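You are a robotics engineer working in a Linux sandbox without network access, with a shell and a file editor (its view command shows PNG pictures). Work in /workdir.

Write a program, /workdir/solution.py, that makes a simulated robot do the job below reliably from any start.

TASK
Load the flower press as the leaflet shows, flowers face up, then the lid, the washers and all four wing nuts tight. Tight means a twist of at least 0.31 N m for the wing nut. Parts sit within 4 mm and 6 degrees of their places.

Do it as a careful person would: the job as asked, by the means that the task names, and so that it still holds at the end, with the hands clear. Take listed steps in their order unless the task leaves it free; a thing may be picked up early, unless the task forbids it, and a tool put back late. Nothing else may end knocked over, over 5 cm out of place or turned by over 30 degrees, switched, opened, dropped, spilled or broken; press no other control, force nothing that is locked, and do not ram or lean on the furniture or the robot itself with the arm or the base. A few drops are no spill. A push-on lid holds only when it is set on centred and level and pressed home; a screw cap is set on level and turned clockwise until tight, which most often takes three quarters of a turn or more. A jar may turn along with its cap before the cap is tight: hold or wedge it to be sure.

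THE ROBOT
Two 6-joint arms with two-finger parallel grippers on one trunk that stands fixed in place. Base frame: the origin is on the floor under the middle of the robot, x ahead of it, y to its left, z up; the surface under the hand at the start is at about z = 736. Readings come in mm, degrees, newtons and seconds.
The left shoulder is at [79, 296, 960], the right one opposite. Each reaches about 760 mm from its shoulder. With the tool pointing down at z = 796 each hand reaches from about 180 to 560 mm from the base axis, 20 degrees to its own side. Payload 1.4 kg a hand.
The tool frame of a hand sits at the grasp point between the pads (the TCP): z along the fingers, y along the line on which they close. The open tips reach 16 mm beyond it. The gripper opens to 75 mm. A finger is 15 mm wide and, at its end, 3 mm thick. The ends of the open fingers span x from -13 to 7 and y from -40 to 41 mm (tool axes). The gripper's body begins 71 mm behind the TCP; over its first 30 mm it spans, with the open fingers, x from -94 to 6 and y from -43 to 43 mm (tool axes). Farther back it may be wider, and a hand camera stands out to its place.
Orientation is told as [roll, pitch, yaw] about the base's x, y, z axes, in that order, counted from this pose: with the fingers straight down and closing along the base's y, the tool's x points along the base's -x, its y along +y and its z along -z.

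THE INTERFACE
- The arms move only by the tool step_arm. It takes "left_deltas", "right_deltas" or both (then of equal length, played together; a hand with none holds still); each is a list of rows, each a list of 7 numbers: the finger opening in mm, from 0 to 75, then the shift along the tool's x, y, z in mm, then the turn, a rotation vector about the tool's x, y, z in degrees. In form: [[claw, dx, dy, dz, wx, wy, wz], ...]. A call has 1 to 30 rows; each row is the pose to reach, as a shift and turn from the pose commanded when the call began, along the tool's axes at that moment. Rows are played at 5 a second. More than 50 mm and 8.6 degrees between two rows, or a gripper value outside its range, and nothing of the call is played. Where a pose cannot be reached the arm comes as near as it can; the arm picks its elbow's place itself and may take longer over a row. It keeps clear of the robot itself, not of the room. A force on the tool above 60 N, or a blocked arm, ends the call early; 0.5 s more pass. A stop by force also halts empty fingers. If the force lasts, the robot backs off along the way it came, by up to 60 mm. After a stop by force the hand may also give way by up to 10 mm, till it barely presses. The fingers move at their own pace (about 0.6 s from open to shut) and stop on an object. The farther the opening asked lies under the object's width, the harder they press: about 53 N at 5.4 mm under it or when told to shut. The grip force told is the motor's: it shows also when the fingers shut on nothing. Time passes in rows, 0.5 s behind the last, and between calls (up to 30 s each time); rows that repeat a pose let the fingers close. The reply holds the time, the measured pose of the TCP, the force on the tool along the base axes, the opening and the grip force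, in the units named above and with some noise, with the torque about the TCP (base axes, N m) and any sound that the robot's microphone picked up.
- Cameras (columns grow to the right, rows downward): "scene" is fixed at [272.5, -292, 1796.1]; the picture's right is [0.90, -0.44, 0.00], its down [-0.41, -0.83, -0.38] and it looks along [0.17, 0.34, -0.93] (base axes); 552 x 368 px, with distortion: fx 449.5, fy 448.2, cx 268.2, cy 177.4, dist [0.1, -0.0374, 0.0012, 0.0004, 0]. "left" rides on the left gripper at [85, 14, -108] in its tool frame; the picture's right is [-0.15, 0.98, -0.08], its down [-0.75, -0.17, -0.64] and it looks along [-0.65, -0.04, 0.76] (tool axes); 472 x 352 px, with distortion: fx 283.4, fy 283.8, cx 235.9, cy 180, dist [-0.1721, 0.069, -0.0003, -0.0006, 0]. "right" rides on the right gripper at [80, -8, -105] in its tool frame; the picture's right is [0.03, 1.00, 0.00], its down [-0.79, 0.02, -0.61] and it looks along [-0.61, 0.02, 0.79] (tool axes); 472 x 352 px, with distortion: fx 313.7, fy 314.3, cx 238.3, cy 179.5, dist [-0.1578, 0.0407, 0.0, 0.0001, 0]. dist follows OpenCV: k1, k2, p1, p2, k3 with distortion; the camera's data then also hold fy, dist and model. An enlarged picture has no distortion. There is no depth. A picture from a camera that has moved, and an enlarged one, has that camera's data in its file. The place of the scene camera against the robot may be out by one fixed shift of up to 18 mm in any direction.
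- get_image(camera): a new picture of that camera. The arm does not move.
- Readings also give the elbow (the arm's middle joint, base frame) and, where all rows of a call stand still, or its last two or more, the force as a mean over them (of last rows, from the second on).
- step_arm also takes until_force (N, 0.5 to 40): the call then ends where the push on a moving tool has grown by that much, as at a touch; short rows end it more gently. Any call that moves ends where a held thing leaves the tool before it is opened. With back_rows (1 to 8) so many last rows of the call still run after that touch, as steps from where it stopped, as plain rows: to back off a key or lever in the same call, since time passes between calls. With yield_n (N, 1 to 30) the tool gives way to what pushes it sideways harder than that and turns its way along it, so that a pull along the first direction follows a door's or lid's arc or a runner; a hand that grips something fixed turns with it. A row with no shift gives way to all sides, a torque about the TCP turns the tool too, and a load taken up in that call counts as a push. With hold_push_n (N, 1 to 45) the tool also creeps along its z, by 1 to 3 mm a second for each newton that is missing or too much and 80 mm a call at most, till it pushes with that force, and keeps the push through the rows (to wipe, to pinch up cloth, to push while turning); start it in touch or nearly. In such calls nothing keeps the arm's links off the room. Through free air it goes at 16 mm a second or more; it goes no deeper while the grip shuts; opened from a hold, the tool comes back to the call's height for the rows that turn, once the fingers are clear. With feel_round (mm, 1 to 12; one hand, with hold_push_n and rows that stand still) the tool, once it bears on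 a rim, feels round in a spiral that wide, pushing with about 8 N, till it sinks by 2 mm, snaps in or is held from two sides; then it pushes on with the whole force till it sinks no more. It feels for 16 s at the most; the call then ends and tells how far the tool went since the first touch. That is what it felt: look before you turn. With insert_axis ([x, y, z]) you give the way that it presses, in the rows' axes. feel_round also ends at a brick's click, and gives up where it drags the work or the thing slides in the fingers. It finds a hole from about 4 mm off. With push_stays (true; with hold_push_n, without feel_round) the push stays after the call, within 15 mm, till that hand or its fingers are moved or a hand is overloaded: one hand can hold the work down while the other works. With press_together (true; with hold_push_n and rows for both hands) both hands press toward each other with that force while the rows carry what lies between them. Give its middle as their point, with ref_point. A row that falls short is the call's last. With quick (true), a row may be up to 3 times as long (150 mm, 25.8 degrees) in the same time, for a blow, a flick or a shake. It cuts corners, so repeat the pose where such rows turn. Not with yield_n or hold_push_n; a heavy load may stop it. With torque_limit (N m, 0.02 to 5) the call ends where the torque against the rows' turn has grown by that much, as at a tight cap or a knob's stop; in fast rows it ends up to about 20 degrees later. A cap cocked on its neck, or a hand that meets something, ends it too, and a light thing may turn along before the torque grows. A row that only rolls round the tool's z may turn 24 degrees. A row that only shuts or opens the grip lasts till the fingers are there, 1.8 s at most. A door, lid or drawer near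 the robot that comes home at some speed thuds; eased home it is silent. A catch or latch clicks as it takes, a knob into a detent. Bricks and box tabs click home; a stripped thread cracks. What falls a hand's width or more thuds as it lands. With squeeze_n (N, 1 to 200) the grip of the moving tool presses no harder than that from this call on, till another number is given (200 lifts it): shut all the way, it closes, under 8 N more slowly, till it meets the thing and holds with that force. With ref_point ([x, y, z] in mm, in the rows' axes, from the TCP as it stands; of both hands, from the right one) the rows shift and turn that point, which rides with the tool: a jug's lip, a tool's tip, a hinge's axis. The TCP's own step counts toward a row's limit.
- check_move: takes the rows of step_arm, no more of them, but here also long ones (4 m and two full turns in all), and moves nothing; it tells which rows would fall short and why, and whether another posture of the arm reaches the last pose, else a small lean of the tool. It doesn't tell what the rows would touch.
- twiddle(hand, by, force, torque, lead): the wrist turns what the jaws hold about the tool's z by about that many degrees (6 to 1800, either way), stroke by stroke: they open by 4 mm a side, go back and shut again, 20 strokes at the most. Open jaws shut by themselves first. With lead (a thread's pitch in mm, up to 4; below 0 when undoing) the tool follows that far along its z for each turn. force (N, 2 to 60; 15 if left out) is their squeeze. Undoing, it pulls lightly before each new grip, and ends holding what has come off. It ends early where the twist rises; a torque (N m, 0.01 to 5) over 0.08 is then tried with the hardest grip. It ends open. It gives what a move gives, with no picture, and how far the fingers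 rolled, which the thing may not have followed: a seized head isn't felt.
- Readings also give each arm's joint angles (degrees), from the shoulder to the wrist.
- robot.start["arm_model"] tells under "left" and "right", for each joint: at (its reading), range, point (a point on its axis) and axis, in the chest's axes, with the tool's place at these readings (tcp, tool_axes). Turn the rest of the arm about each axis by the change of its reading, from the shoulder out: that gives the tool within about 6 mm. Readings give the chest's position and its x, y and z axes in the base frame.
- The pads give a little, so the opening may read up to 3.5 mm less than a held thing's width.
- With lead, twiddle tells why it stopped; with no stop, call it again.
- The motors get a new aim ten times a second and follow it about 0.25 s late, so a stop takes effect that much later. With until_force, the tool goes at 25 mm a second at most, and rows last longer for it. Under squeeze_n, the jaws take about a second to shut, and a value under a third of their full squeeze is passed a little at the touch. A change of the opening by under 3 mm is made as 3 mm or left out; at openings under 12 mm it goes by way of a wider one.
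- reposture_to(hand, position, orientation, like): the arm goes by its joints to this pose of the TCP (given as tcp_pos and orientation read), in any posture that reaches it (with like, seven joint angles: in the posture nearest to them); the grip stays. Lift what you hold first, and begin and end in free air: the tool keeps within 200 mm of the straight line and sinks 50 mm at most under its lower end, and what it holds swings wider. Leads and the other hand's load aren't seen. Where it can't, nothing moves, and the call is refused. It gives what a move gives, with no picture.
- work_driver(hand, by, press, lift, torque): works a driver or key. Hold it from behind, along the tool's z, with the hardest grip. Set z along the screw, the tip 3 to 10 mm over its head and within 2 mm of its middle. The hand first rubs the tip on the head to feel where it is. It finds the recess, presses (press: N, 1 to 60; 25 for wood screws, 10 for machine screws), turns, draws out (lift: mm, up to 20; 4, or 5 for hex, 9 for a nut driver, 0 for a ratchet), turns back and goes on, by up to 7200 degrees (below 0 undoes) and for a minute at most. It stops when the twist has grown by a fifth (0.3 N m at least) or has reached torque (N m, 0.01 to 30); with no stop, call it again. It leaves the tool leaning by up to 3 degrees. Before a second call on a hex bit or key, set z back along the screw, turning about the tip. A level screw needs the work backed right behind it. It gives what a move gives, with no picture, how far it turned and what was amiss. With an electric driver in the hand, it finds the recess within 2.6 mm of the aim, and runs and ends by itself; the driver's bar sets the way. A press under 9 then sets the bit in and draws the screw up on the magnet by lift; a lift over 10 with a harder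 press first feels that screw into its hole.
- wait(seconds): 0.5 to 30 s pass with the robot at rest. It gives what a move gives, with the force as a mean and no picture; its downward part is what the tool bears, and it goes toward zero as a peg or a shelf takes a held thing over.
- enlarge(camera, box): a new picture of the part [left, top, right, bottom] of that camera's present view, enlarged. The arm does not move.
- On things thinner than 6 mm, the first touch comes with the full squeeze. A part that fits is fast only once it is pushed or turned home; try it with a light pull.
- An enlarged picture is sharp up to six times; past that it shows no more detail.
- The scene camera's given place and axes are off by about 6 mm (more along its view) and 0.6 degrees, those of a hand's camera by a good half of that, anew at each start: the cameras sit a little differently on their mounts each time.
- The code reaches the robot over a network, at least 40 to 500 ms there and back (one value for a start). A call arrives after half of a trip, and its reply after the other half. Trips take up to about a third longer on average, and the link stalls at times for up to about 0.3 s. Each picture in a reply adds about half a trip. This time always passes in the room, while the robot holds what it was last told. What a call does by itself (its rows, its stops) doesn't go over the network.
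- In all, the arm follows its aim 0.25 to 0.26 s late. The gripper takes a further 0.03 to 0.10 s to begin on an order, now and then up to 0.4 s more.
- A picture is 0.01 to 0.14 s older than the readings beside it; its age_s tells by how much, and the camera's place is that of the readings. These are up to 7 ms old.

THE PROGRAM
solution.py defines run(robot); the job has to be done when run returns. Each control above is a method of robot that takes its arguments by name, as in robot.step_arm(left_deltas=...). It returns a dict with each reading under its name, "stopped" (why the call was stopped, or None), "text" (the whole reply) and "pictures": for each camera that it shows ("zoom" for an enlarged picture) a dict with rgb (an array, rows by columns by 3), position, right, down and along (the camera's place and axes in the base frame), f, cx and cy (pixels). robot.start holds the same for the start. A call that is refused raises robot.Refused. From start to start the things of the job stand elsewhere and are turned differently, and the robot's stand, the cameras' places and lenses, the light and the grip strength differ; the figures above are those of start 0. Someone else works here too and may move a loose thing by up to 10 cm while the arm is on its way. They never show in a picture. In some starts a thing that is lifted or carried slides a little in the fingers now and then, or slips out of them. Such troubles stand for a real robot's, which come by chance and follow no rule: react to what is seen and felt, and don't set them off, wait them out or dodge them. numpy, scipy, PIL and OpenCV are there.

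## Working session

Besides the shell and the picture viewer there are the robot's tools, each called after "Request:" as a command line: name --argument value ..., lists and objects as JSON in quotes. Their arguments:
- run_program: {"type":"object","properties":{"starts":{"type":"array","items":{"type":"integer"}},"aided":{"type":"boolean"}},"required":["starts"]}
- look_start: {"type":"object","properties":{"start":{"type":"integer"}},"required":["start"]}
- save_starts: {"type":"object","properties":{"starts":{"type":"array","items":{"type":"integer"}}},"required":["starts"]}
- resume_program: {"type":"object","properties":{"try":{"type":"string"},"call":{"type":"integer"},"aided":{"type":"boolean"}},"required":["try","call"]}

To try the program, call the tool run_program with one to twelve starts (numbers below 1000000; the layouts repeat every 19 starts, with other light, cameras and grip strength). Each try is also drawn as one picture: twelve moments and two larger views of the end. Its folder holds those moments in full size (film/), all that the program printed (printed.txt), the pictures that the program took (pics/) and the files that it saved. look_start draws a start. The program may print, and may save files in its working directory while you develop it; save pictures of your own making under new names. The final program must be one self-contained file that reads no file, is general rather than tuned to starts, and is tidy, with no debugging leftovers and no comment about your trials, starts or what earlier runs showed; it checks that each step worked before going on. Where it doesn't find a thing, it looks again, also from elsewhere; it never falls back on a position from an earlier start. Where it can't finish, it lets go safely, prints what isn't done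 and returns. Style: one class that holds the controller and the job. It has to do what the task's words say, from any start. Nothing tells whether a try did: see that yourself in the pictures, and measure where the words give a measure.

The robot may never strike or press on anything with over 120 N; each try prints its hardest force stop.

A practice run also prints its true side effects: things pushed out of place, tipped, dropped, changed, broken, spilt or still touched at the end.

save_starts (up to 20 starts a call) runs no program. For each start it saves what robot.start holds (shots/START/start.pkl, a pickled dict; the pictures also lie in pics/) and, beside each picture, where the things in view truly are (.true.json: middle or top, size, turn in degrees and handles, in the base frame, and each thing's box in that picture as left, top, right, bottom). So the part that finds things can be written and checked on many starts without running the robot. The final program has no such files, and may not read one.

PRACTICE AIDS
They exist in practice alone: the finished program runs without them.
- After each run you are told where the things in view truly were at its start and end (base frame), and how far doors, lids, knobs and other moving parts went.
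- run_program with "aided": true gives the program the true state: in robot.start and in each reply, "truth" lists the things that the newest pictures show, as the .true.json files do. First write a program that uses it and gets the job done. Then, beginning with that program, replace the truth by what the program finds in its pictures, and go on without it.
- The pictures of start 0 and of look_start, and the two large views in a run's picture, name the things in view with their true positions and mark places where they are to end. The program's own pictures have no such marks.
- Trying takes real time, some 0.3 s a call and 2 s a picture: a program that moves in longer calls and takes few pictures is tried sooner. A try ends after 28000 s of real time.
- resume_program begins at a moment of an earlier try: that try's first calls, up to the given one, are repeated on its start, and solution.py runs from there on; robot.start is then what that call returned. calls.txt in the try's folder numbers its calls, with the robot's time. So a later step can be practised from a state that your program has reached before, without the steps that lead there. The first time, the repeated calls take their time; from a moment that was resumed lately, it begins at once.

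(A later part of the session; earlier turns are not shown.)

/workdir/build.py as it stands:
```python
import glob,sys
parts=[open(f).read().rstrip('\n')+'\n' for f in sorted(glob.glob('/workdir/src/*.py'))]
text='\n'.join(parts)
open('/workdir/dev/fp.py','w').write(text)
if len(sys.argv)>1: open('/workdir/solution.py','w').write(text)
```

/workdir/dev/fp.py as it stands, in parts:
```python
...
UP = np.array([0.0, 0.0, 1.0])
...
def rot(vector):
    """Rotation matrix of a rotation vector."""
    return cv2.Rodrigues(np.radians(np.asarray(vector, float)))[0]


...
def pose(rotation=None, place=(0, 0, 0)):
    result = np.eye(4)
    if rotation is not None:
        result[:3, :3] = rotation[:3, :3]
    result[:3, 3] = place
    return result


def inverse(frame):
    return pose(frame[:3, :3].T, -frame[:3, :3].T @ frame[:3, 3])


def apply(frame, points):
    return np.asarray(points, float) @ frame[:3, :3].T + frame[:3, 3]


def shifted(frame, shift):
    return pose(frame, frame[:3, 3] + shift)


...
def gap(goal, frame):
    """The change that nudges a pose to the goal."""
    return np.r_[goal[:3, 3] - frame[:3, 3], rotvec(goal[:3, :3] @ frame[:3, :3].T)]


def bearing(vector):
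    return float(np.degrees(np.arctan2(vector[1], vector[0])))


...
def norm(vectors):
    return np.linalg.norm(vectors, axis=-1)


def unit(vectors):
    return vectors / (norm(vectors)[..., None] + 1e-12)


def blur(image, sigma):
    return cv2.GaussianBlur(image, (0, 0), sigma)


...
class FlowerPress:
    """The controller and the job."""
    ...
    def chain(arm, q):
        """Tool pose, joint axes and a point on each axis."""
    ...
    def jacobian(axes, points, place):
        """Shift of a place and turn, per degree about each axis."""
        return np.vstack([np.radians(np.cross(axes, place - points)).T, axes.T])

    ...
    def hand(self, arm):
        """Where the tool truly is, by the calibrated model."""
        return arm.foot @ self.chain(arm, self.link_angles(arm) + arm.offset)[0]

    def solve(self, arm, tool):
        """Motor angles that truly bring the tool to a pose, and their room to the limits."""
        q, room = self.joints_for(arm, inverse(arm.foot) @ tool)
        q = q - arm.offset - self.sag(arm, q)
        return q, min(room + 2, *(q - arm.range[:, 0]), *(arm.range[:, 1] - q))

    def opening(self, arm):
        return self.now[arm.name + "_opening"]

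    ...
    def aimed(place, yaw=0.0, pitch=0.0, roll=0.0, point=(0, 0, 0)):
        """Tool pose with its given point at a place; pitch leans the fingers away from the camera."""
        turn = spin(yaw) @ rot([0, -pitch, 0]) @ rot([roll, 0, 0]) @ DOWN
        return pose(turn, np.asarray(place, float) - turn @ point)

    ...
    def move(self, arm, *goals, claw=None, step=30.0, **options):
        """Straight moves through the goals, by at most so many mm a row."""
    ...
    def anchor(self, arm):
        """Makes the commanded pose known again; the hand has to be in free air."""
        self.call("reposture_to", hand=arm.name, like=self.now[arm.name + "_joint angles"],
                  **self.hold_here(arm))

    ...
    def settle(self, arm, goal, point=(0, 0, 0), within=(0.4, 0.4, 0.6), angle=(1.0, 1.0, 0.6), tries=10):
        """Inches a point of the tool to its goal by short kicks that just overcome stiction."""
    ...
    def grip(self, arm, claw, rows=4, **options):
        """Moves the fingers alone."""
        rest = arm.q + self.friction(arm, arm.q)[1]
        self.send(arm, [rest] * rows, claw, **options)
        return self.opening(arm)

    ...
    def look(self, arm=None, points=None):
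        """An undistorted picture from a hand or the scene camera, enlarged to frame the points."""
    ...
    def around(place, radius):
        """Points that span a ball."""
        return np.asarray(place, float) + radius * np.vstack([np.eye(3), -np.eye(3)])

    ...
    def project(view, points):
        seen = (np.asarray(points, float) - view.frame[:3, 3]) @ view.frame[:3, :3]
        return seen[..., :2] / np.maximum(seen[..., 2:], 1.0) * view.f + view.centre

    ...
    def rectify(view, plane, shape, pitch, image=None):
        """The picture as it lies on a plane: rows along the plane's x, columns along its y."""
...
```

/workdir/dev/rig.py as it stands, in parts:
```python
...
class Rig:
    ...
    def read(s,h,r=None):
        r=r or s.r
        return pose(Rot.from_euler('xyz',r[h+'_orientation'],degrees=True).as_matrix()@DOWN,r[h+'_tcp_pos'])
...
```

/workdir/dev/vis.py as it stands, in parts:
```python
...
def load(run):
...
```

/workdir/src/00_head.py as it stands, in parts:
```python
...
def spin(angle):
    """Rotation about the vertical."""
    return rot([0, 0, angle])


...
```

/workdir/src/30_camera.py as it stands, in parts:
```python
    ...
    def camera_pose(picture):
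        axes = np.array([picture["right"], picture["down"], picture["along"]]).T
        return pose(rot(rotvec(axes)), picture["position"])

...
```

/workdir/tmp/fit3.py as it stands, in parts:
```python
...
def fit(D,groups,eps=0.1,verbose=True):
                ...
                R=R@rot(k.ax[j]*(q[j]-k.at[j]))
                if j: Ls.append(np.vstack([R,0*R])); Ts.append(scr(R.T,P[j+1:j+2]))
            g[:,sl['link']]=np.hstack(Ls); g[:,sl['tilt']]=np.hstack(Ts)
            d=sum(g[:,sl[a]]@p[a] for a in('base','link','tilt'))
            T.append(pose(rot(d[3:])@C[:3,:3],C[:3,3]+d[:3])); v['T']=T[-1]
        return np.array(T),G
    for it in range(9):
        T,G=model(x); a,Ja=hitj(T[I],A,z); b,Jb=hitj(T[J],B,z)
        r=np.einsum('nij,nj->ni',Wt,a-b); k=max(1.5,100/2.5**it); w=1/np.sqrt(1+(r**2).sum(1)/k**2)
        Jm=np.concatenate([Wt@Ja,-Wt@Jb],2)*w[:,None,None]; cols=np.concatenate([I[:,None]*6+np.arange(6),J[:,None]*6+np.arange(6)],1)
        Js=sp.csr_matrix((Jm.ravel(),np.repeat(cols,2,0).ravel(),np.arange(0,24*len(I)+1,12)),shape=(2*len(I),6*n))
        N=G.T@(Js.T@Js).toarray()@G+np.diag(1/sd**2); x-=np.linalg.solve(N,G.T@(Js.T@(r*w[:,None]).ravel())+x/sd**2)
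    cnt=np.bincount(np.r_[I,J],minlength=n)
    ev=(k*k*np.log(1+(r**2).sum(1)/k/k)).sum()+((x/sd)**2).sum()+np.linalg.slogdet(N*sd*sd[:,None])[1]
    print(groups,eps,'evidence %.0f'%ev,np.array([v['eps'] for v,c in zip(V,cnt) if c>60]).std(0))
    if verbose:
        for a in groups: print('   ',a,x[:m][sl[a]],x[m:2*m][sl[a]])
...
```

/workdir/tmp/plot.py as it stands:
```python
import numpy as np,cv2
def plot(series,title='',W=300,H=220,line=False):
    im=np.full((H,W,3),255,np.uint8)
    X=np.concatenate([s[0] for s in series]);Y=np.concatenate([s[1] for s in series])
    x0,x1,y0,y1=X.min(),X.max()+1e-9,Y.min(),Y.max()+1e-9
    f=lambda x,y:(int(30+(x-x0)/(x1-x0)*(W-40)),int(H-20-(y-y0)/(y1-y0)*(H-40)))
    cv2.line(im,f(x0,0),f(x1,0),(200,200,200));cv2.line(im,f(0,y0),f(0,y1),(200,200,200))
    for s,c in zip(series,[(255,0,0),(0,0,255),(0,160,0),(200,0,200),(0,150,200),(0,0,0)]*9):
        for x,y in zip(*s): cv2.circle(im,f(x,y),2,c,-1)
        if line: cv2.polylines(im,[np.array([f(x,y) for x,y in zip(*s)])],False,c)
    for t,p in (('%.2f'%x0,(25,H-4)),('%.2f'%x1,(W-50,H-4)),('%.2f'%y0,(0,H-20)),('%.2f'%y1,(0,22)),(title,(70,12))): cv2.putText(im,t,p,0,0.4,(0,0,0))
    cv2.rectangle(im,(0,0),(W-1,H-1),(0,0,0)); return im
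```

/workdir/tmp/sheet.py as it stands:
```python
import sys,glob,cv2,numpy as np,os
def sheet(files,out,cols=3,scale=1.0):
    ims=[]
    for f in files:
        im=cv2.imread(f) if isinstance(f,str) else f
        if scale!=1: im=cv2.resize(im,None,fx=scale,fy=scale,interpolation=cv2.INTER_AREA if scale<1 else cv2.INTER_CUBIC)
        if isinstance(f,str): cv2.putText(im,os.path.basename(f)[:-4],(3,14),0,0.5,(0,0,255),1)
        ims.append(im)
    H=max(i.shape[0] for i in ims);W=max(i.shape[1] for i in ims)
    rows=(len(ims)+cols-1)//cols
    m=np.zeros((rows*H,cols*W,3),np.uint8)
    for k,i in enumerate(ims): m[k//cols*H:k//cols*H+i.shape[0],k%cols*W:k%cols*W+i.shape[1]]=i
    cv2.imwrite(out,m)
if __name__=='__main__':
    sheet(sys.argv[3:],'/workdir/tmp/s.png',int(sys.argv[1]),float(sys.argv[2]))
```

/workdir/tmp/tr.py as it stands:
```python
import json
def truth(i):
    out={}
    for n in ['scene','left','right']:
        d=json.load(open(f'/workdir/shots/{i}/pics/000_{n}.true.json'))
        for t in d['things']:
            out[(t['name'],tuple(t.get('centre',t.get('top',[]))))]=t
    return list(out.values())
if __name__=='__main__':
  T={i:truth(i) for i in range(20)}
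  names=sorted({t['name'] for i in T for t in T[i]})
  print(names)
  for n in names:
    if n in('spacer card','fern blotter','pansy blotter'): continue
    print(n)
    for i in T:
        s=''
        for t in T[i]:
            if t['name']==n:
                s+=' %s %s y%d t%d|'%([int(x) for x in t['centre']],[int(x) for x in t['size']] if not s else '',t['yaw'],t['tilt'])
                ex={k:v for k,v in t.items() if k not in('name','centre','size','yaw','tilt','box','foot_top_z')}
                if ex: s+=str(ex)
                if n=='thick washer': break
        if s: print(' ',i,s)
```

View /workdir/tmp/s.png

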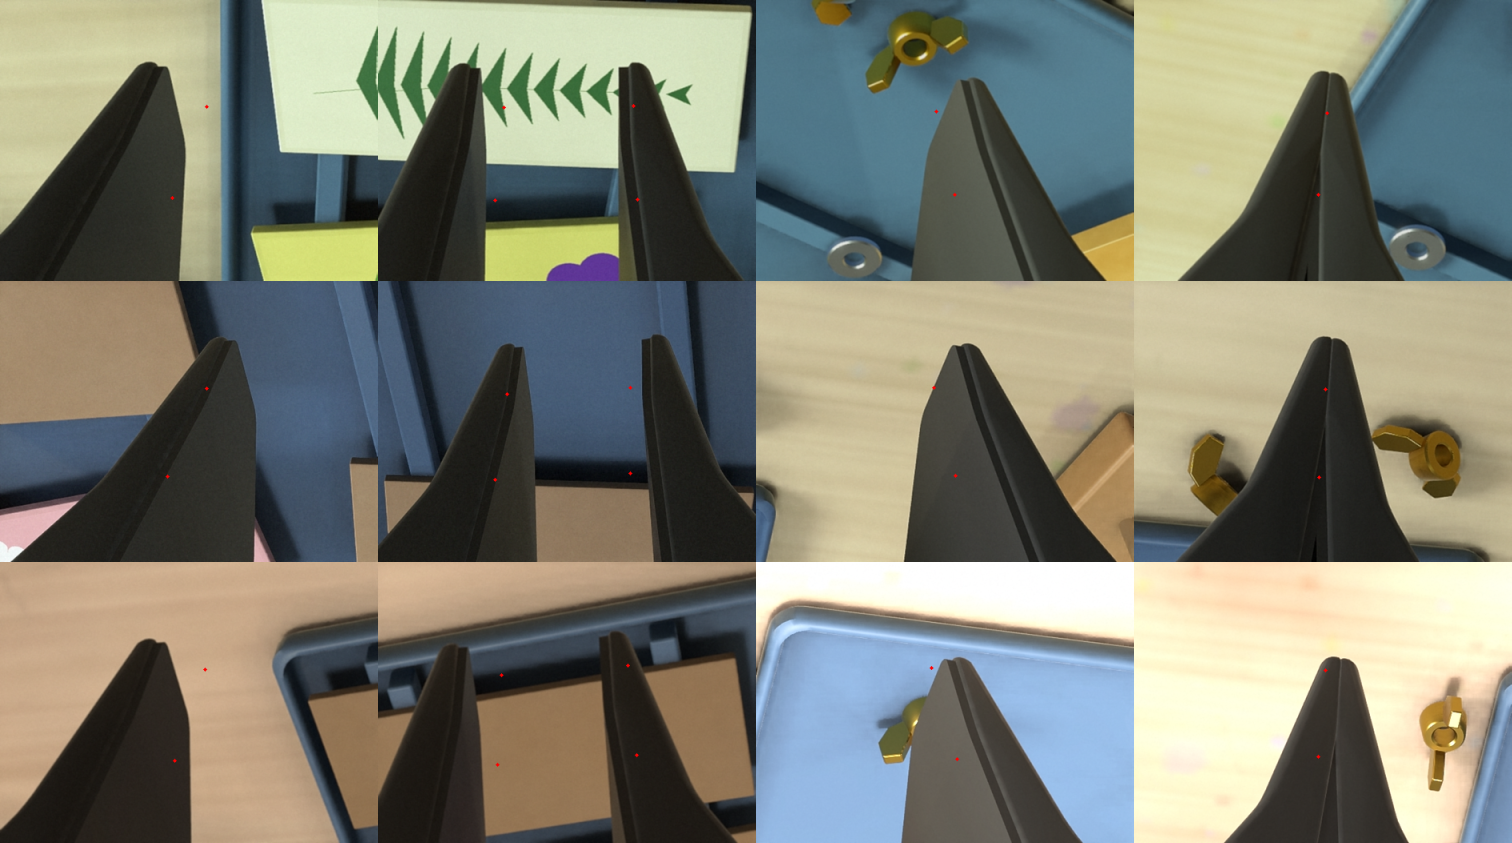

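```bash
cd /workdir; cat > src/40_calibrate.py <<'E'
    # ------------------------------------------------------------------ calibration

    # x, distance from the middle, height of the tool, yaw inward, pitch, roll
    TOUR = [(230, 300, 200, 0, -12, 0), (290, 230, 190, 25, -12, 0), (320, 170, 170, 55, -12, 8),
            (280, 120, 150, 90, -5, -10), (310, 70, 150, 115, -15, 10), (290, 10, 130, 135, 0, -8),
            (320, 110, 100, 85, -15, -12), (260, 30, 110, 55, 5, 15), (220, 130, 90, 15, -20, -10),
            (280, 100, 140, -20, -15, 12), (290, 170, 100, -55, 0, -12), (260, 220, 150, -80, -20, 10),
            (330, 260, 120, -100, -10, -12), (260, 330, 90, -50, -25, 0), (210, 310, 120, 0, 0, 15),
            (320, 350, 100, 50, -15, -15), (430, 330, 130, 85, -5, 12), (380, 220, 170, 100, 0, 0)]
    FINGER_MARK = np.array([5.0, 1.4, 16.0])
    MAP_CORNER = np.array([110.0, -520.0])
    MAP_SHAPE = (520, 1160)

    def calibrate(self):
        """Finds the arms' true geometry, the cameras' mounts and the table's height.

        Both hands photograph the table from many postures; its grain has to agree in all pictures.
        """
        views, marks = [], []
        for arm in self.arms:
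            self.anchor(arm)
            self.park(arm)
        for arm in self.arms:
            for number, (x, y, height, yaw, pitch, roll) in enumerate(self.TOUR):
                place = [x, y * arm.side, self.table + height]
                self.swing(arm, self.aimed(place, -yaw * arm.side, pitch, roll * arm.side), claw=75)
                views.append(self.look(arm))
                if number in (6, 8, 11):
                    for side in (-1, 1):
                        mark = (self.FINGER_MARK + [0, self.opening(arm) / 2, 0]) * [1, side, 1]
                        view = self.look(arm, apply(self.hand(arm), self.around(mark, 16)))
                        marks.append((view, mark))
            self.park(arm)
        self.fit_arms(views, marks)

    def find_fingertip(self, view, mark):
        """Direction in the camera's axes to the end of a dark finger before a light ground."""
        grey = blur(view.rgb.astype(np.float32).mean(2), 1.0)
        level = cv2.threshold(grey.astype(np.uint8), 0, 1, cv2.THRESH_OTSU)[0]
        along = unit(np.diff(self.project(view, apply(view.tool, [mark, mark + [1, 0, 0.5]])), axis=0))[0]
        scale = view.f / 150
        for _ in range(2):
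            labels = ndimage.label(grey < level)[0]
            if not labels[-1].any():
                return None
            finger = np.argwhere(labels == np.bincount(labels[-1])[1:].argmax() + 1)[:, ::-1]
            end = finger[finger @ along > (finger @ along).max() - scale].mean(0)
            patch = cv2.getRectSubPix(grey, (int(10 * scale),) * 2, tuple(end))
            dark, light = np.percentile(patch, [8, 70])
            level = (dark + light) / 2
        if light < dark + 25 or norm(end - self.project(view, apply(view.tool, mark))) > 14 * scale:
            return None
        return (end - view.centre) / view.f

    def grain(self, view, coarse):
        """The table's grain and paint specks as seen from above, and where the table shows."""
        plane = pose(None, [*self.MAP_CORNER, self.table])
        flat = self.rectify(view, plane, self.MAP_SHAPE, 1.0).astype(np.float32)
        rows, columns = np.ogrid[:flat.shape[0], :flat.shape[1]]
        under = view.frame[:2, 3] - self.MAP_CORNER
        tone = np.log(flat + 10)
        light, warmth = tone.mean(2), blur(tone[..., 0] - tone[..., 2], 1.5)
        bare = (np.hypot(rows - under[0], columns - under[1]) < 360) & (flat[..., 2] < 250) & (light > 4.2)
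        likely = bare & (light > 4.8) & (warmth > -0.05)
        if likely.sum() < 500:
            return np.zeros_like(flat, np.float16), np.zeros_like(bare)
        bare &= np.abs(warmth - np.median(warmth[likely])) < 0.22
        bare &= (np.abs(blur(light, 1) - blur(light, 3)) < 0.06) & (light > np.median(light[likely]) - 0.7)
        bare = cv2.erode(bare.astype(np.float32), np.ones((9, 9)))

        def band(image, fine, broad):
            sharp, soft = (blur(image * bare, sigma) / (blur(bare, sigma) + 1e-4) for sigma in (fine, broad))
            return (sharp - soft) * bare

        layers = [np.clip(band(light, *((1.2, 3.5) if coarse else (0.7, 2.5))), -0.03, 0.03),
                  2.0 * band(tone[..., 0] - tone[..., 1], 1.2 + coarse, 5 + 3 * coarse),
                  1.5 * band(tone[..., 2] - tone[..., 1], 1.2 + coarse, 5 + 3 * coarse)]
        return np.dstack(layers).astype(np.float16), bare > 0

    def match_grain(self, views, reach):
        """Pairs of rays from two pictures to the same spot of the table, with their weights."""
        half = 26 if reach > 15 else 20
        grains = [self.grain(view, reach > 15) for view in views]
        wide = half + reach
        pairs = []
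        for row, column in product(*(range(wide, size - wide, 28) for size in self.MAP_SHAPE)):
            def cut(image, size):
                return image[row - size:row + size, column - size:column + size].astype(np.float32)

            spot = np.r_[self.MAP_CORNER + [row, column], self.table]
            seen = [k for k, (_, bare) in enumerate(grains) if cut(bare, half).mean() > 0.75]
            nearest = min(seen, key=lambda k: norm(views[k].frame[:3, 3] - spot), default=None)
            for place, second in enumerate(seen):
                for first in {nearest, seen[place // 2], seen[place - 1]} - {second}:
                    found = self.best_shift(cut(grains[second][0], wide), cut(grains[first][0], half))
                    if found:
                        ends = [(first, spot), (second, spot + np.r_[found[0], 0])]
                        pairs.append((first, second, *(apply(inverse(views[k].frame), end) for k, end in ends),
                                      found[1]))
        return [np.array(column) for column in zip(*pairs)]

    @staticmethod
    def best_shift(image, patch):
        """Where a patch lies from an image's middle, and how sharply, as a weight matrix."""
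        score = cv2.matchTemplate(image, patch, cv2.TM_CCORR_NORMED)
        peak = np.array(np.unravel_index(score.argmax(), score.shape))
        if score.max() < 0.5 or peak.min() == 0 or peak.max() == len(score) - 1:
            return None
        top = score[peak[0] - 1:peak[0] + 2, peak[1] - 1:peak[1] + 2].astype(float)
        skew = (top[0, 0] + top[2, 2] - top[0, 2] - top[2, 0]) / 4
        bend = -np.array([[top[:, 1] @ [1, -2, 1], skew], [skew, top[1] @ [1, -2, 1]]])
        sharpness, axes = np.linalg.eigh(bend)
        if sharpness[0] < 1e-3:
            return None
        rest = np.linalg.solve(bend, [top[2, 1] - top[0, 1], top[1, 2] - top[1, 0]]) / 2
        weight = np.sqrt(np.minimum(sharpness ** 1.5 * 60 / (1.02 - top[1, 1]), 60))
        return np.clip(rest, -1.5, 1.5) + peak - len(score) // 2, (axes * weight).T

    def fit_arms(self, views, marks):
        """Bundle adjustment of both arms' errors, with the grain matched ever more closely."""
        tips = [(view.name, mark, self.find_fingertip(view, mark)) for view, mark in marks]
        tips = [tip for tip in tips if tip[2] is not None]
        per_arm = [1.2, 0.8, 0.8, 2, 2, 2.5] + [1.5] * 3 + [0.5, 1] + [5, 5, 7] + [0.6] * 3
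        spread = np.r_[per_arm, per_arm, 10, np.tile([0.07, 0.04, 0.04, 0.06, 0.05, 0.05], len(views))]
        errors = np.zeros(len(spread))
        guess = self.table
        for reach in (0, 28, 20, 8, 3):
            pairs = self.match_grain(views, reach) if reach else []
            for step in range(10):
                slope = self.place_views(views, errors, guess)
                normal, pull = np.diag(spread ** -2), errors / spread ** 2
                for rows, miss in self.tip_misses(tips, len(errors), max(3.0, 60 / 2 ** step)):
                    normal, pull = normal + rows.T @ rows, pull + rows.T @ miss
                if pairs:
                    rows, miss = self.grain_misses(views, pairs, max(1.5, 2 * reach / 1.7 ** step))
                    normal, pull = normal + slope.T @ (rows.T @ rows @ slope), pull + slope.T @ (rows.T @ miss)
                errors -= np.linalg.solve(normal, pull)
            self.place_views(views, errors, guess)
            if pairs: print(reach, len(pairs[0]), np.percentile(np.abs(miss), [50, 90]), self.table)  # DEV
        print(errors[:17], errors[17:34], len(tips), np.sqrt(np.diag(np.linalg.inv(normal)))[17:35], sep='\n')  # DEV

    def place_views(self, views, errors, guess):
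        """Applies the arms' errors; returns how they move each camera and the table."""
        self.table = guess + errors[34]
        slope = np.zeros((6 * len(views) + 1, len(errors)))
        slope[-1, 34] = 1
        for arm, first in zip(self.arms, (0, 17)):
            own = errors[first:first + 17]
            base = arm.shoulder - 60 * UP
            arm.offset = own[:6].copy()
            arm.foot = pose(rot([*own[9:11], 0]), base + own[6:9]) @ pose(None, -base)
            arm.mount = arm.told_mount @ pose(rot(own[14:]), own[11:14])
            for k, view in enumerate(views):
                if view.name == arm.name:
                    rows, loose = slope[6 * k:6 * k + 6], slice(35 + 6 * k, 41 + 6 * k)
                    tool, axes, points = self.chain(arm, view.angles + arm.offset + errors[loose])
                    view.tool = arm.foot @ tool
                    view.frame = view.tool @ arm.mount
                    rows[:, loose] = self.jacobian(axes, points, view.frame[:3, 3])
                    rows[:, first:first + 17] = np.c_[
                        rows[:, loose], np.eye(6, 3), self.jacobian(np.eye(2, 3), base, view.frame[:3, 3]),
                        np.kron(np.eye(2), view.frame[:3, :3])]
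        return slope

    def tip_misses(self, tips, count, limit):
        """How far each fingertip is seen from where the camera's mount puts it, with slopes."""
        for name, mark, seen in tips:
            first = 11 if name == "left" else 28
            point = apply(inverse(getattr(self, name).mount), mark)
            miss = (point[:2] - seen * point[2]) / 0.25
            rows = np.zeros((2, count))
            rows[:, first:first + 6] = np.c_[np.eye(2), -seen] @ np.c_[
                -np.eye(3), -np.radians(np.cross(np.eye(3), point)).T] / 0.25
            weight = (1 + miss @ miss / limit ** 2) ** -0.5
            yield rows * weight, miss * weight

    def grain_misses(self, views, pairs, limit):
        """How far apart the paired rays meet the table, with slopes by camera pose and table height."""
        frames = np.array([view.frame for view in views])
        heights = frames[:, 2, 3] - self.table
        sums = heights[pairs[0]] + heights[pairs[1]]
        misses, slopes = 0, []
        for index, ray, sign in ((pairs[0], pairs[2], 1), (pairs[1], pairs[3], -1)):
            ray = np.einsum("nij,nj->ni", frames[index, :3, :3], ray)
            ray *= -heights[index, None] / ray[:, 2:]
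            slide = np.concatenate([np.broadcast_to(np.eye(2), (len(ray), 2, 2)),
                                    -ray[:, :2, None] / ray[:, 2:, None]], 2)
            swing = np.radians(np.stack([np.cross(axis, ray) for axis in np.eye(3)], 2))
            slopes.append(sign * pairs[4] @ np.concatenate([slide, slide @ swing], 2))
            misses = misses + sign * np.einsum("nij,nj->ni", pairs[4], frames[index, :2, 3] + ray[:, :2])
        slopes = np.concatenate(slopes, 2)
        slopes[..., [2, 8]] -= (misses / sums[:, None])[..., None]
        slopes = np.concatenate([slopes, -slopes[..., 2:3] - slopes[..., 8:9]], 2)
        weight = (1 + (misses ** 2).sum(1, keepdims=True) / limit ** 2) ** -0.5
        columns = np.c_[6 * pairs[0][:, None] + np.arange(6), 6 * pairs[1][:, None] + np.arange(6),
                        np.full(len(misses), 6 * len(views))]
        rows = sparse.csr_matrix(((slopes * weight[..., None]).ravel(), np.repeat(columns, 2, 0).ravel(),
                                  13 * np.arange(2 * len(misses) + 1)))
        return rows, (misses * weight).ravel()

    def park(self, arm):
        self.swing(arm, self.aimed([250, arm.side * 430, 960]))
E
python3 build.py
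cat > tmp/cal.py <<'E'
import sys,pickle,time; sys.path[:0]=['dev','tmp']
from fp import *; from sheet import sheet
np.set_printoptions(precision=2,suppress=True,linewidth=200)
for st in map(int,sys.argv[2:]):
    V,F,S,start=pickle.load(open(f'runs/008_start{st}/cal.pkl','rb'))
    s=FlowerPress(Record(start=start)); t=time.time()
    marks=[(F[k+j],(s.FINGER_MARK+[0,37.5,0])*[1,sg,1]) for k in (0,6) for j,sg in((0,-1),(1,1))]
    s.fit_arms(V,marks if sys.argv[1]=='1' else [])
    print(st,'table',s.table,[t['foot_top_z'][0] for t in start['truth'] if 'base' in t['name']],time.time()-t)
    for k in (0,2):
        arm=getattr(s,marks[k][0].name); d=[s.find_fingertip(*m) for m in marks[k:k+2]]
        if d[0] is None or d[1] is None: continue
        r=[arm.mount[:3,:3]@np.r_[x,1] for x in d]
        l=np.linalg.lstsq(np.c_[-r[0],r[1]],[0,75+2.8,0],rcond=None)[0]
        print('   tips',[arm.mount[:3,3]+a*b for a,b in zip(r,l)])
E
python3 tmp/cal.py 0 0 2 > tmp/o1 2>&1 & OMP_NUM_THREADS=1 python3 tmp/cal.py 0 4 14 18; wait; cat tmp/o1
```

```text
28 2159 [0.29 0.82] 745.4508452756666
20 2132 [0.2  0.56] 745.3415637860184
8 1667 [0.24 0.61] 745.3963395017024
3 1659 [0.23 0.54] 745.525048722811
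[-0.73  0.8  -0.03  1.91  0.4  -2.52  0.08  0.96 -0.32  0.04 -0.87  3.07 -2.1   4.46 -0.35  0.12  0.16]
[ 0.4   0.88  0.08 -0.49 -1.75  1.33 -0.08 -0.96  0.24 -0.1  -1.18 -0.8   4.   11.85 -0.2   0.2   0.08]
0
[0.2  0.1  0.12 0.12 0.05 0.55 1.45 1.08 1.12 0.06 0.06 1.18 0.26 0.36 0.04 0.33 0.45 1.14]
4 table 745.525048722811 [744.0] 24.604427576065063
   tips [array([  6.57, -38.75,  12.51]), array([ 6.78, 39.05, 12.64])]
   tips [array([  6.62, -38.15,  12.45]), array([ 6.43, 39.65, 12.34])]
28 2950 [0.29 0.87] 741.9015592442769
20 3383 [0.22 0.64] 741.9927356431054
8 2585 [0.22 0.56] 741.9821236067983
3 2760 [0.22 0.52] 741.9628083496983
[ -0.06   1.22  -0.38   1.77   1.8    3.23   0.14  -0.25  -0.69   0.03  -1.33  -3.05   2.52 -11.8   -0.01   0.07  -0.33]
[ 0.19  0.31  0.34  0.03 -0.88 -3.52 -0.14  0.25  0.69 -0.04 -0.67  0.87  2.64  0.66  0.24 -0.03 -0.18]
0
[0.18 0.06 0.08 0.08 0.04 0.56 1.42 1.08 1.12 0.04 0.04 1.24 0.21 0.28 0.06 0.34 0.44 1.12]
14 table 741.9628083496983 [739.0] 29.023552417755127
   tips [array([ 15.02, -39.93,  10.44]), array([ 9.9 , 37.42,  7.51])]
   tips [array([  6.28, -38.56,  11.85]), array([ 6.56, 39.24, 12.03])]
28 1866 [0.3  0.85] 749.4832070354793
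20 1914 [0.23 0.61] 749.7502181487201
8 1799 [0.25 0.63] 749.1013279474831
3 1666 [0.23 0.57] 749.3585808107586
[-1.11  0.66 -0.21  2.83 -0.53 -0.11  0.32  2.55 -0.44  0.17 -0.76  2.82 -1.03 -1.53 -0.18  0.04 -0.15]
[ 0.91  0.7  -0.33 -0.23 -0.53  2.44 -0.32 -2.55  0.27  0.   -0.81 -0.31 -2.57 -6.67 -0.1  -0.09  0.12]
0
[0.2  0.17 0.17 0.15 0.06 0.56 1.46 1.09 1.15 0.09 0.1  1.27 0.34 0.48 0.07 0.33 0.46 1.16]
18 table 749.3585808107586 [747.0] 24.523680210113525
   tips [array([  4.89, -39.73,  14.98]), array([ 8.09, 37.89, 16.98])]
   tips [array([  6.83, -38.36,  12.2 ]), array([ 6.62, 39.44, 12.07])]
28 2607 [0.29 0.85] 736.3679585749682
20 2904 [0.23 0.65] 736.5585256570921
8 3199 [0.24 0.64] 736.6799945428897
3 3111 [0.24 0.61] 736.7285750117127
[-0.3   0.27 -0.13  0.37 -0.08 -1.84 -0.31  0.57 -0.4   0.01 -0.37  2.98 -0.81  1.33  0.24 -0.09 -0.04]
[ 0.87  0.72  0.63 -1.22  1.63  2.81  0.31 -0.57  0.52  0.18 -1.33  3.    3.6  -8.77  0.09 -0.15  0.05]
0
[0.19 0.07 0.09 0.09 0.04 0.54 1.43 1.07 1.1  0.04 0.05 1.22 0.16 0.26 0.02 0.33 0.43 1.1 ]
0 table 736.7285750117127 [736.0] 26.590352773666382
   tips [array([  6.53, -38.48,  12.24]), array([ 6.41, 39.32, 12.16])]
   tips [array([ 19.1 , -32.9 ,  -8.36]), array([18.27, 44.88, -8.87])]
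28 3212 [0.36 1.  ] 738.1238682855015
20 3679 [0.22 0.64] 737.612347916775
8 3336 [0.23 0.6 ] 737.4771308134098
3 3230 [0.22 0.57] 737.7633509181604
[-2.56  0.2   0.77  1.69 -0.8  -3.28  1.12 -1.92 -1.74 -0.09 -0.75  2.78  0.58  3.65  0.14 -0.22 -0.09]
[ 2.67  0.38  0.21 -3.93  1.71 -0.8  -1.12  1.92  1.84 -0.1  -0.62  1.37 -0.35  4.23 -0.02  0.12  0.13]
0
[0.18 0.07 0.08 0.08 0.04 0.55 1.42 1.07 1.11 0.04 0.05 1.19 0.23 0.25 0.06 0.36 0.42 1.11]
2 table 737.7633509181604 [738.0] 30.255410194396973
   tips [array([  7.22, -37.82,  12.17]), array([ 6.95, 39.98, 12.01])]
```

```bash
cd /workdir; sed -i 's/FINGER_MARK = np.array(\[5.0, 1.4, 16.0\])/FINGER_MARK = np.array([6.6, 1.4, 12.2])/' src/40_calibrate.py
cat > dev/harness.py <<'E'
import pickle,os,time,glob,traceback
from fp import *
np.set_printoptions(precision=2,suppress=True,linewidth=200)
class Dev(FlowerPress):
    def __init__(s,robot,resume=None):
        if resume:
            s.__dict__.update(pickle.load(open('/workdir/runs/'+resume,'rb'))); s.robot=robot
            if 'left_tcp_pos' in robot.start: s.now=robot.start
        else:
            super().__init__(robot); s.n=0; s.truth0=robot.start.get('truth'); s.key='%.0f_%.0f_%.0f'%tuple(s.scene_pose[:3,3])
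        s.vfile=open('views.pkl','ab')
    def call(s,control,**kw):
        s.n+=1
        r=super().call(control,**kw)
        if r.get('truth'): s.truth=r['truth']
        return r
    def look(s,*a,**k):
        v=super().look(*a,**k); v.n=s.n; v.truth=getattr(s,'truth',None)
        d=dict(v.__dict__); d.pop('rgb'); pickle.dump(d,s.vfile); s.vfile.flush(); return v
    def mark(s,name):
        s.call('wait',seconds=0.5)
        pickle.dump({k:v for k,v in s.__dict__.items() if k not in('robot','vfile')},open(f'ck_{s.n}.pkl','wb')); print('CK',name,s.n,'t=%.0f'%s.now['time_s'])
    def calibrate(s):
        f=f'/workdir/cache/{s.key}.pkl'
        if os.path.exists(f):
            d=pickle.load(open(f,'rb')); s.table=d['table']
            for a in s.arms: a.offset,a.foot,a.mount=d[a.name]; s.anchor(a); s.park(a)
        else:
            super().calibrate()
            d=dict(table=s.table,**{a.name:(a.offset,a.foot,a.mount) for a in s.arms})
            pickle.dump(d,open(s.key+'.cal','wb'))
            try: pickle.dump(d,open(f,'wb'))
            except OSError: pass
    def true(s,name,near=None,fresh=False):
        T=[t for t in (s.truth if fresh else s.truth0) if name in t['name'] and ('tray' in name or 'tray' not in t['name'])]
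        if near is not None: T.sort(key=lambda t:norm(np.array(t['centre'][:2])-near[:2]))
        return T
def views(run):
    out={}; f=open(f'/workdir/runs/{run}/views.pkl','rb')
    while True:
        try: d=pickle.load(f)
        except EOFError: return out
        out[d['n']]=LazyView(run=run,**d)
class LazyView(Record):
    def __getattr__(s,k):
        if k!='rgb': raise AttributeError(k)
        s.rgb=cv2.imread(f'/workdir/runs/{s.run}/pics/{s.n:03d}_zoom.png')[...,::-1].copy(); return s.rgb
def offline(run,ck=None):
    f=f'/workdir/runs/{run}/ck_{ck}.pkl' if ck else min(glob.glob(f'/workdir/runs/{run}/ck_*.pkl'),key=lambda f:int(f.split('_')[-1][:-4]))
    s=Dev.__new__(Dev); s.__dict__.update(pickle.load(open(f,'rb'))); return s
E
mkdir -p cache; python3 build.py
cat > solution.py <<'E'
import sys; sys.path.insert(0,'/workdir/dev')
from harness import *
def run(robot):
    s=Dev(robot); s.calibrate(); s.mark('cal'); L,R=s.arms; rs=np.random.RandomState(0)
    P=np.array([300,-20,s.table+45])
    s.swing(R,s.aimed(P+[0,0,80],0)); s.move(R,s.aimed(P,0))
    s.swing(L,s.aimed([300,100,s.table+130],-90,30)); s.move(L,s.aimed([300,60,s.table+45],-90,38))
    for yaw,c in ((0,75),(0,0),(90,0),(90,30)):
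        s.move(R,s.aimed(P,yaw),claw=c); v=s.look(L,apply(s.hand(R),s.around([0,c/2*(yaw==0),0],25))); s.look(L)
        print(v.n); pickle.dump((v,s.hand(R),s.opening(R)),open(f'f{v.n}.pkl','wb'))
    s.move(L,s.aimed([300,150,s.table+130],-90,30)); s.park(L)
    for k in range(16):
        G=s.aimed(P+[60,-100,40]+rs.uniform(-30,30,3),rs.uniform(-30,100)); s.move(R,G); e=gap(G,s.hand(R)); n=s.n
        ok=s.settle(R,G); print(e,ok,s.n-n,gap(G,s.hand(R)))
    print(R.kick.T)
    s.grip(R,75)
    for t in s.true('base')+s.true('lid')+s.true('nut')+s.true('washer')[-1:]:
        c=np.array(t['centre']); big=t['size'][0]>100; A=R
        for yaw,p in ((0,-30),(0,10),(70,-10),(-60,10),(110,0)):
            az=bearing(c-A.shoulder); G=s.aimed(c,az+yaw,p,point=[-22,0,25] if not big else [-15,0,95])
            if G[2,3]<s.table+(110 if big else 70): G=shifted(G,unit(apply(G,A.mount[:3,3])-c)*(s.table+(110 if big else 70)-G[2,3])*1.3)
            if s.solve(A,G)[1]<0: continue
            s.move(A,shifted(s.hand(A),UP*40)); s.swing(A,shifted(G,UP*40)); s.move(A,G); v=s.look(A,s.around(c,95 if big else 22))
    s.park(R)
E
```

```text
(no output)
```

Request:
run_program --starts '[0]' --aided true

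```text
start 0: the program ran to its end; ended at 560 s after 351 calls; force stops 0; side effects: none; picture: runs/009_start0/film.png
truly, at the start (base frame, mm): flower press base middle [547.0, 99.0, 772.0], turned 51.0 degrees; spacer card middle [609.0, 291.0, 751.0], turned -102.0 degrees; daisy blotter middle [679.0, 271.0, 751.0], turned 69.0 degrees; spacer card middle [457.0, 327.0, 751.0], turned 71.0 degrees; pansy blotter middle [636.0, 433.0, 751.0], turned -86.0 degrees; spacer card middle [560.0, 447.0, 751.0], turned 87.0 degrees; fern blotter middle [717.0, 417.0, 751.0], turned 83.0 degrees; spacer card middle [535.0, 310.0, 751.0], turned -102.0 degrees; flower press lid middle [602.0, -122.0, 767.0], turned -94.0 degrees; thick washer middle [534.0, -56.0, 752.0], turned -92.0 degrees; thick washer middle [532.0, -107.0, 752.0], turned 79.0 degrees; thick washer middle [529.0, -166.0, 752.0], turned -96.0 degrees; thick washer middle [525.0, -224.0, 752.0], turned -68.0 degrees; wing nut middle [404.0, -6.0, 742.0], turned 14.0 degrees; wing nut middle [448.0, -288.0, 742.0], turned 86.0 degrees; wing nut middle [386.0, -202.0, 741.0], turned -60.0 degrees
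truly, at the end (base frame, mm): flower press base middle [547.0, 99.0, 772.0], turned 51.0 degrees; spacer card middle [609.0, 291.0, 751.0], turned -102.0 degrees; daisy blotter middle [679.0, 271.0, 751.0], turned 69.0 degrees; spacer card middle [457.0, 327.0, 751.0], turned 71.0 degrees; pansy blotter middle [636.0, 433.0, 751.0], turned -86.0 degrees; spacer card middle [560.0, 447.0, 751.0], turned 87.0 degrees; fern blotter middle [717.0, 417.0, 751.0], turned 83.0 degrees; spacer card middle [535.0, 310.0, 751.0], turned -102.0 degrees; flower press lid middle [602.0, -122.0, 767.0], turned -94.0 degrees; thick washer middle [534.0, -56.0, 752.0], turned -92.0 degrees; thick washer middle [532.0, -107.0, 752.0], turned 79.0 degrees; thick washer middle [529.0, -166.0, 752.0], turned -96.0 degrees; thick washer middle [525.0, -224.0, 752.0], turned -68.0 degrees; wing nut middle [404.0, -6.0, 742.0], turned 14.0 degrees; wing nut middle [448.0, -288.0, 742.0], turned 86.0 degrees; wing nut middle [386.0, -202.0, 741.0], turned -60.0 degrees
28 3324 [0.31 0.87] 735.7395545409972
20 3392 [0.22 0.63] 735.8818561024824
8 3706 [0.24 0.64] 735.9393519571299
3 3614 [0.23 0.58] 735.9852840963828
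[-0.18  0.15  0.17  0.14 -0.09 -2.08  0.06  0.34 -0.27  0.04 -0.35  2.17 -0.78  1.88  0.27  0.1  -0.27]
[ 0.97  0.75  0.88 -1.45  1.74  3.57 -0.06 -0.34  0.4   0.26 -1.39  1.59  3.85 -8.35  0.1   0.31 -0.43]
9
[0.18 0.07 0.1  0.1  0.03 0.19 1.42 1.07 1.09 0.04 0.04 0.41 0.14 0.25 0.02 0.12 0.15 1.1 ]
CK cal 91 t=127
97
100
103
106
[-23.62  24.96  -6.74  -4.04  -1.66  13.45] False 10 [-18.95  23.51  -7.01  -4.36  -2.83  14.3 ]
[-19.47  22.    -5.53  -3.69  -2.15  14.15] False 10 [-19.19  20.25  -9.29  -4.37  -3.06  14.18]
[-14.58  29.42  -4.07  -4.04  -1.8   13.18] False 10 [-12.01  29.68  -1.19  -4.43  -3.4   14.09]
[-21.54  23.    -7.11  -3.95  -2.07  13.27] False 10 [-20.62  22.7   -5.91  -3.14  -2.49  14.3 ]
[-25.36  17.78  -8.18  -3.73  -1.68  14.25] False 10 [-25.41  17.1  -13.65  -4.6   -3.02  14.07]
[-21.29  30.82  -5.39  -4.1   -1.76  12.95] False 10 [-18.27  27.25  -7.97  -4.58  -2.66  13.91]
[-17.58  14.46  -6.88  -3.61  -2.06  13.97] False 10 [-17.71  15.14  -9.43  -4.16  -3.08  14.22]
[-15.83  20.06  -5.01  -4.04  -1.84  13.28] False 10 [-14.7   19.93  -6.34  -4.45  -2.55  14.34]
[-15.6   20.06  -4.33  -3.68  -2.19  13.31] False 10 [-15.93  17.88  -5.87  -4.38  -2.58  14.09]
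[-21.72  25.28  -4.39  -3.89  -1.75  14.18] False 10 [-18.39  23.53  -8.28  -4.4   -2.91  14.09]
[-16.71  20.15  -6.71  -3.75  -1.9   13.04] False 10 [-16.22  20.55  -4.05  -4.31  -2.13  14.44]
[-18.09  22.46  -6.    -3.91  -1.97  13.86] False 10 [-17.42  23.92  -4.45  -3.57  -2.    14.48]
[-20.49  17.44  -5.13  -4.25  -1.07  14.02] False 10 [-14.51  18.93  -5.95  -4.34  -3.17  14.35]
[-8.82 26.13 -4.13 -3.93 -1.84 13.29] False 10 [-6.1  24.9  -0.61 -4.44 -2.11 14.61]
[-15.14  23.11  -2.78  -3.88  -1.72  14.01] False 10 [-12.51  21.8   -5.03  -4.58  -1.7   14.4 ]
[-13.83  16.13  -6.17  -4.    -1.71  13.31] False 10 [-13.71  16.01  -5.14  -4.58  -1.44  14.5 ]
[[2. 2. 2. 2. 2. 2.]
 [2. 2. 2. 2. 2. 2.]]
```

```bash
cd /workdir; ls cache; python3 tmp/sheet.py 6 0.6 $(ls runs/009_start0/pics/*zoom.png | tail -n +49 | head -36)
```

```text
272_-292_1796.pkl
```

View /workdir/tmp/s.png

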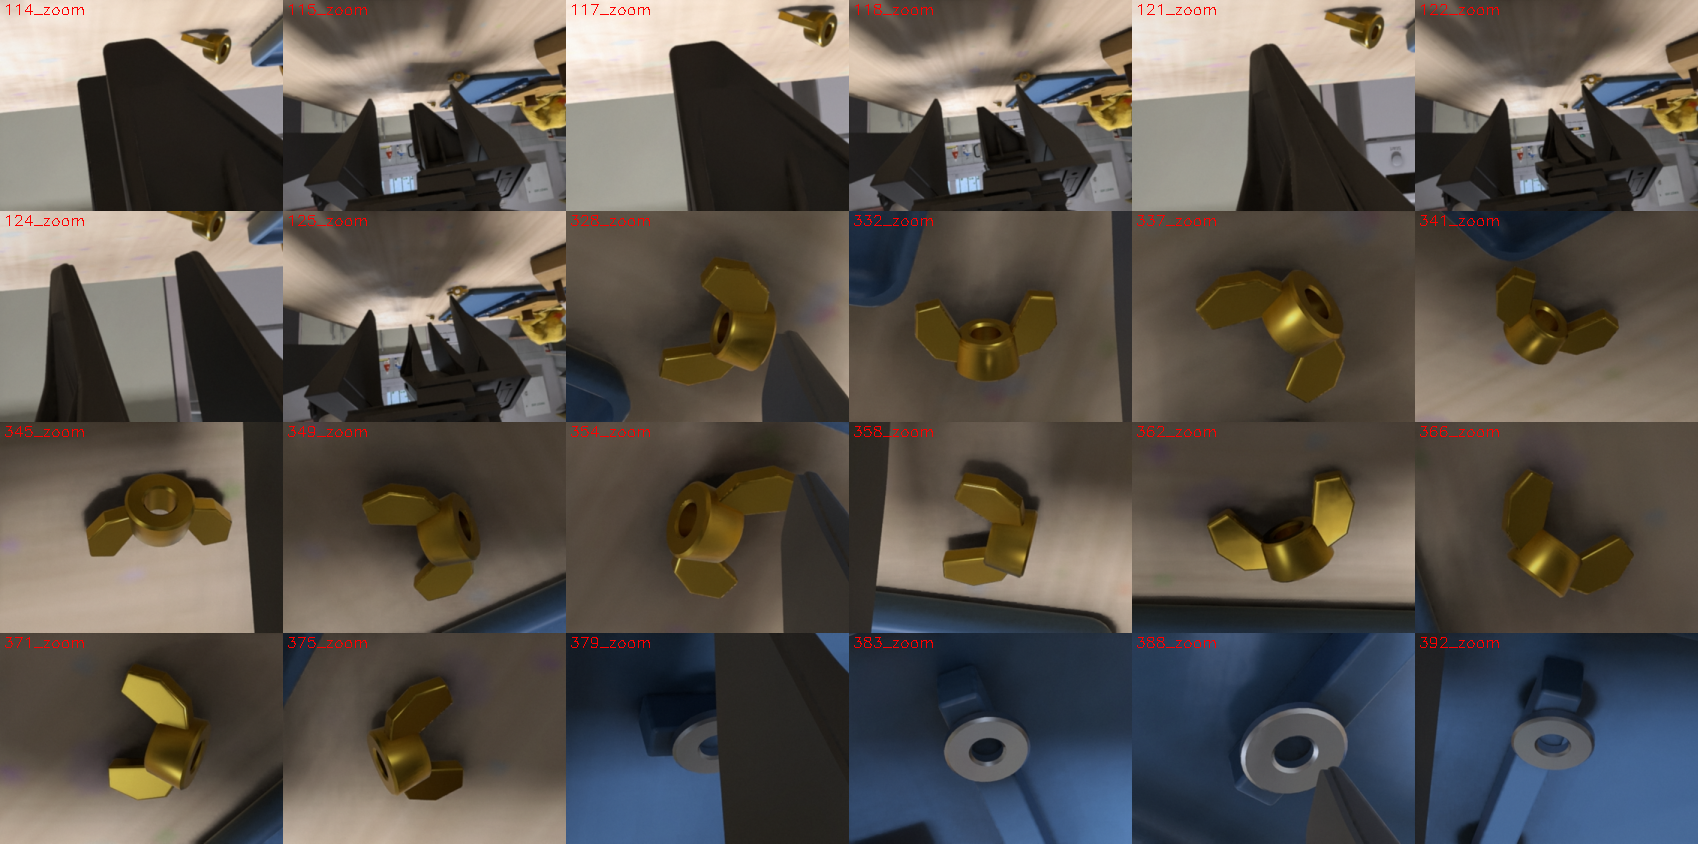

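```bash
cd /workdir; df -h . | tail -1; du -sh runs; python3 - <<'E'
import re
t=open('dev/harness.py').read()
t=t.replace("out={}; f=open(f'/workdir/runs/{run}/views.pkl','rb')","out={}; f=open(f'/workdir/runs/{run}/views.pkl','rb'); pics=sorted(glob.glob(f'/workdir/runs/{run}/pics/*zoom.png'),key=lambda p:int(os.path.basename(p).split('_')[0]))")
t=t.replace("except EOFError: return out","except EOFError:\n            for v,p in zip(list(out.values())[::-1],pics[::-1]): v.file=p\n            return out")
t=t.replace("cv2.imread(f'/workdir/runs/{s.run}/pics/{s.n:03d}_zoom.png')","cv2.imread(s.file)")
t+='''def grid(v,frame,half,pitch,step):
    "picture on the xy plane of frame; rows x, columns y, grid lines every step"
    n=[int(2*h/pitch) for h in half]
    im=np.ascontiguousarray(FlowerPress.rectify(v,frame@pose(None,[-half[0],-half[1],0]),n,pitch)[...,::-1]); o=im.copy()
    for a in np.arange(-(max(half)//step),max(half)//step+1)*step:
        r,c=int(round((a+half[0])/pitch)),int(round((a+half[1])/pitch))
        cv2.line(o,(0,r),(n[1],r),(255,255,0)); cv2.line(o,(c,0),(c,n[0]),(255,255,0))
        for i in(im,o): cv2.putText(i,'%g'%a,(0,r),0,0.35,(0,0,255)); cv2.putText(i,'%g'%a,(c,10),0,0.35,(0,0,255))
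    return cv2.addWeighted(im,.7,o,.3,0)
'''
open('dev/harness.py','w').write(t)
E
cat > tmp/a.py <<'E'
import sys,pickle,json; sys.path[:0]=['dev','tmp']
from harness import *; from sheet import sheet
V=views('009_start0'); ns=list(V)[48:]; ims=[]
v,T,o=pickle.load(open('runs/009_start0/f100.pkl','rb'))
XZ=pose(np.array([[0,1,0],[0,0,1],[1,0,0.]]))
ims.append(grid(v,T@XZ,(22,22),0.1,5)); ims.append(grid(V[101],T@XZ@pose(None,[-50,-50,0]),(88,88),0.4,20))
for k in (9,15,18):
    v=V[ns[k]]; t=[t for t in offline('009_start0').true('nut')][{9:0,15:1,18:2}[k]]
    ims.append(grid(v,pose(spin(t['yaw']),t['centre'])@pose(None,[0,0,2]),(22,22),0.1,5))
v=V[ns[21]]; ims.append(grid(v,pose(None,[525,-224,753]),(22,22),0.1,5))
for k,c,yaw,z in ((2,[517,9],95,763),(4,[575,-191],-20,770)):
    p=json.load(open(f'runs/003_start4/pics/00{k}_zoom.json')); v=Record(rgb=cv2.imread(f'runs/003_start4/pics/00{k}_zoom.png')[...,::-1],f=p['f'],centre=np.array([p['cx'],p['cy']]),frame=FlowerPress.camera_pose(p))
    ims.append(grid(v,pose(spin(yaw),[*c,z]),(110,110),0.5,20))
sheet(ims,'tmp/s.png',4)
E
python3 tmp/a.py
```

```text
/dev/vda        252G  1.9G   80G   3% /
499M	runs
```

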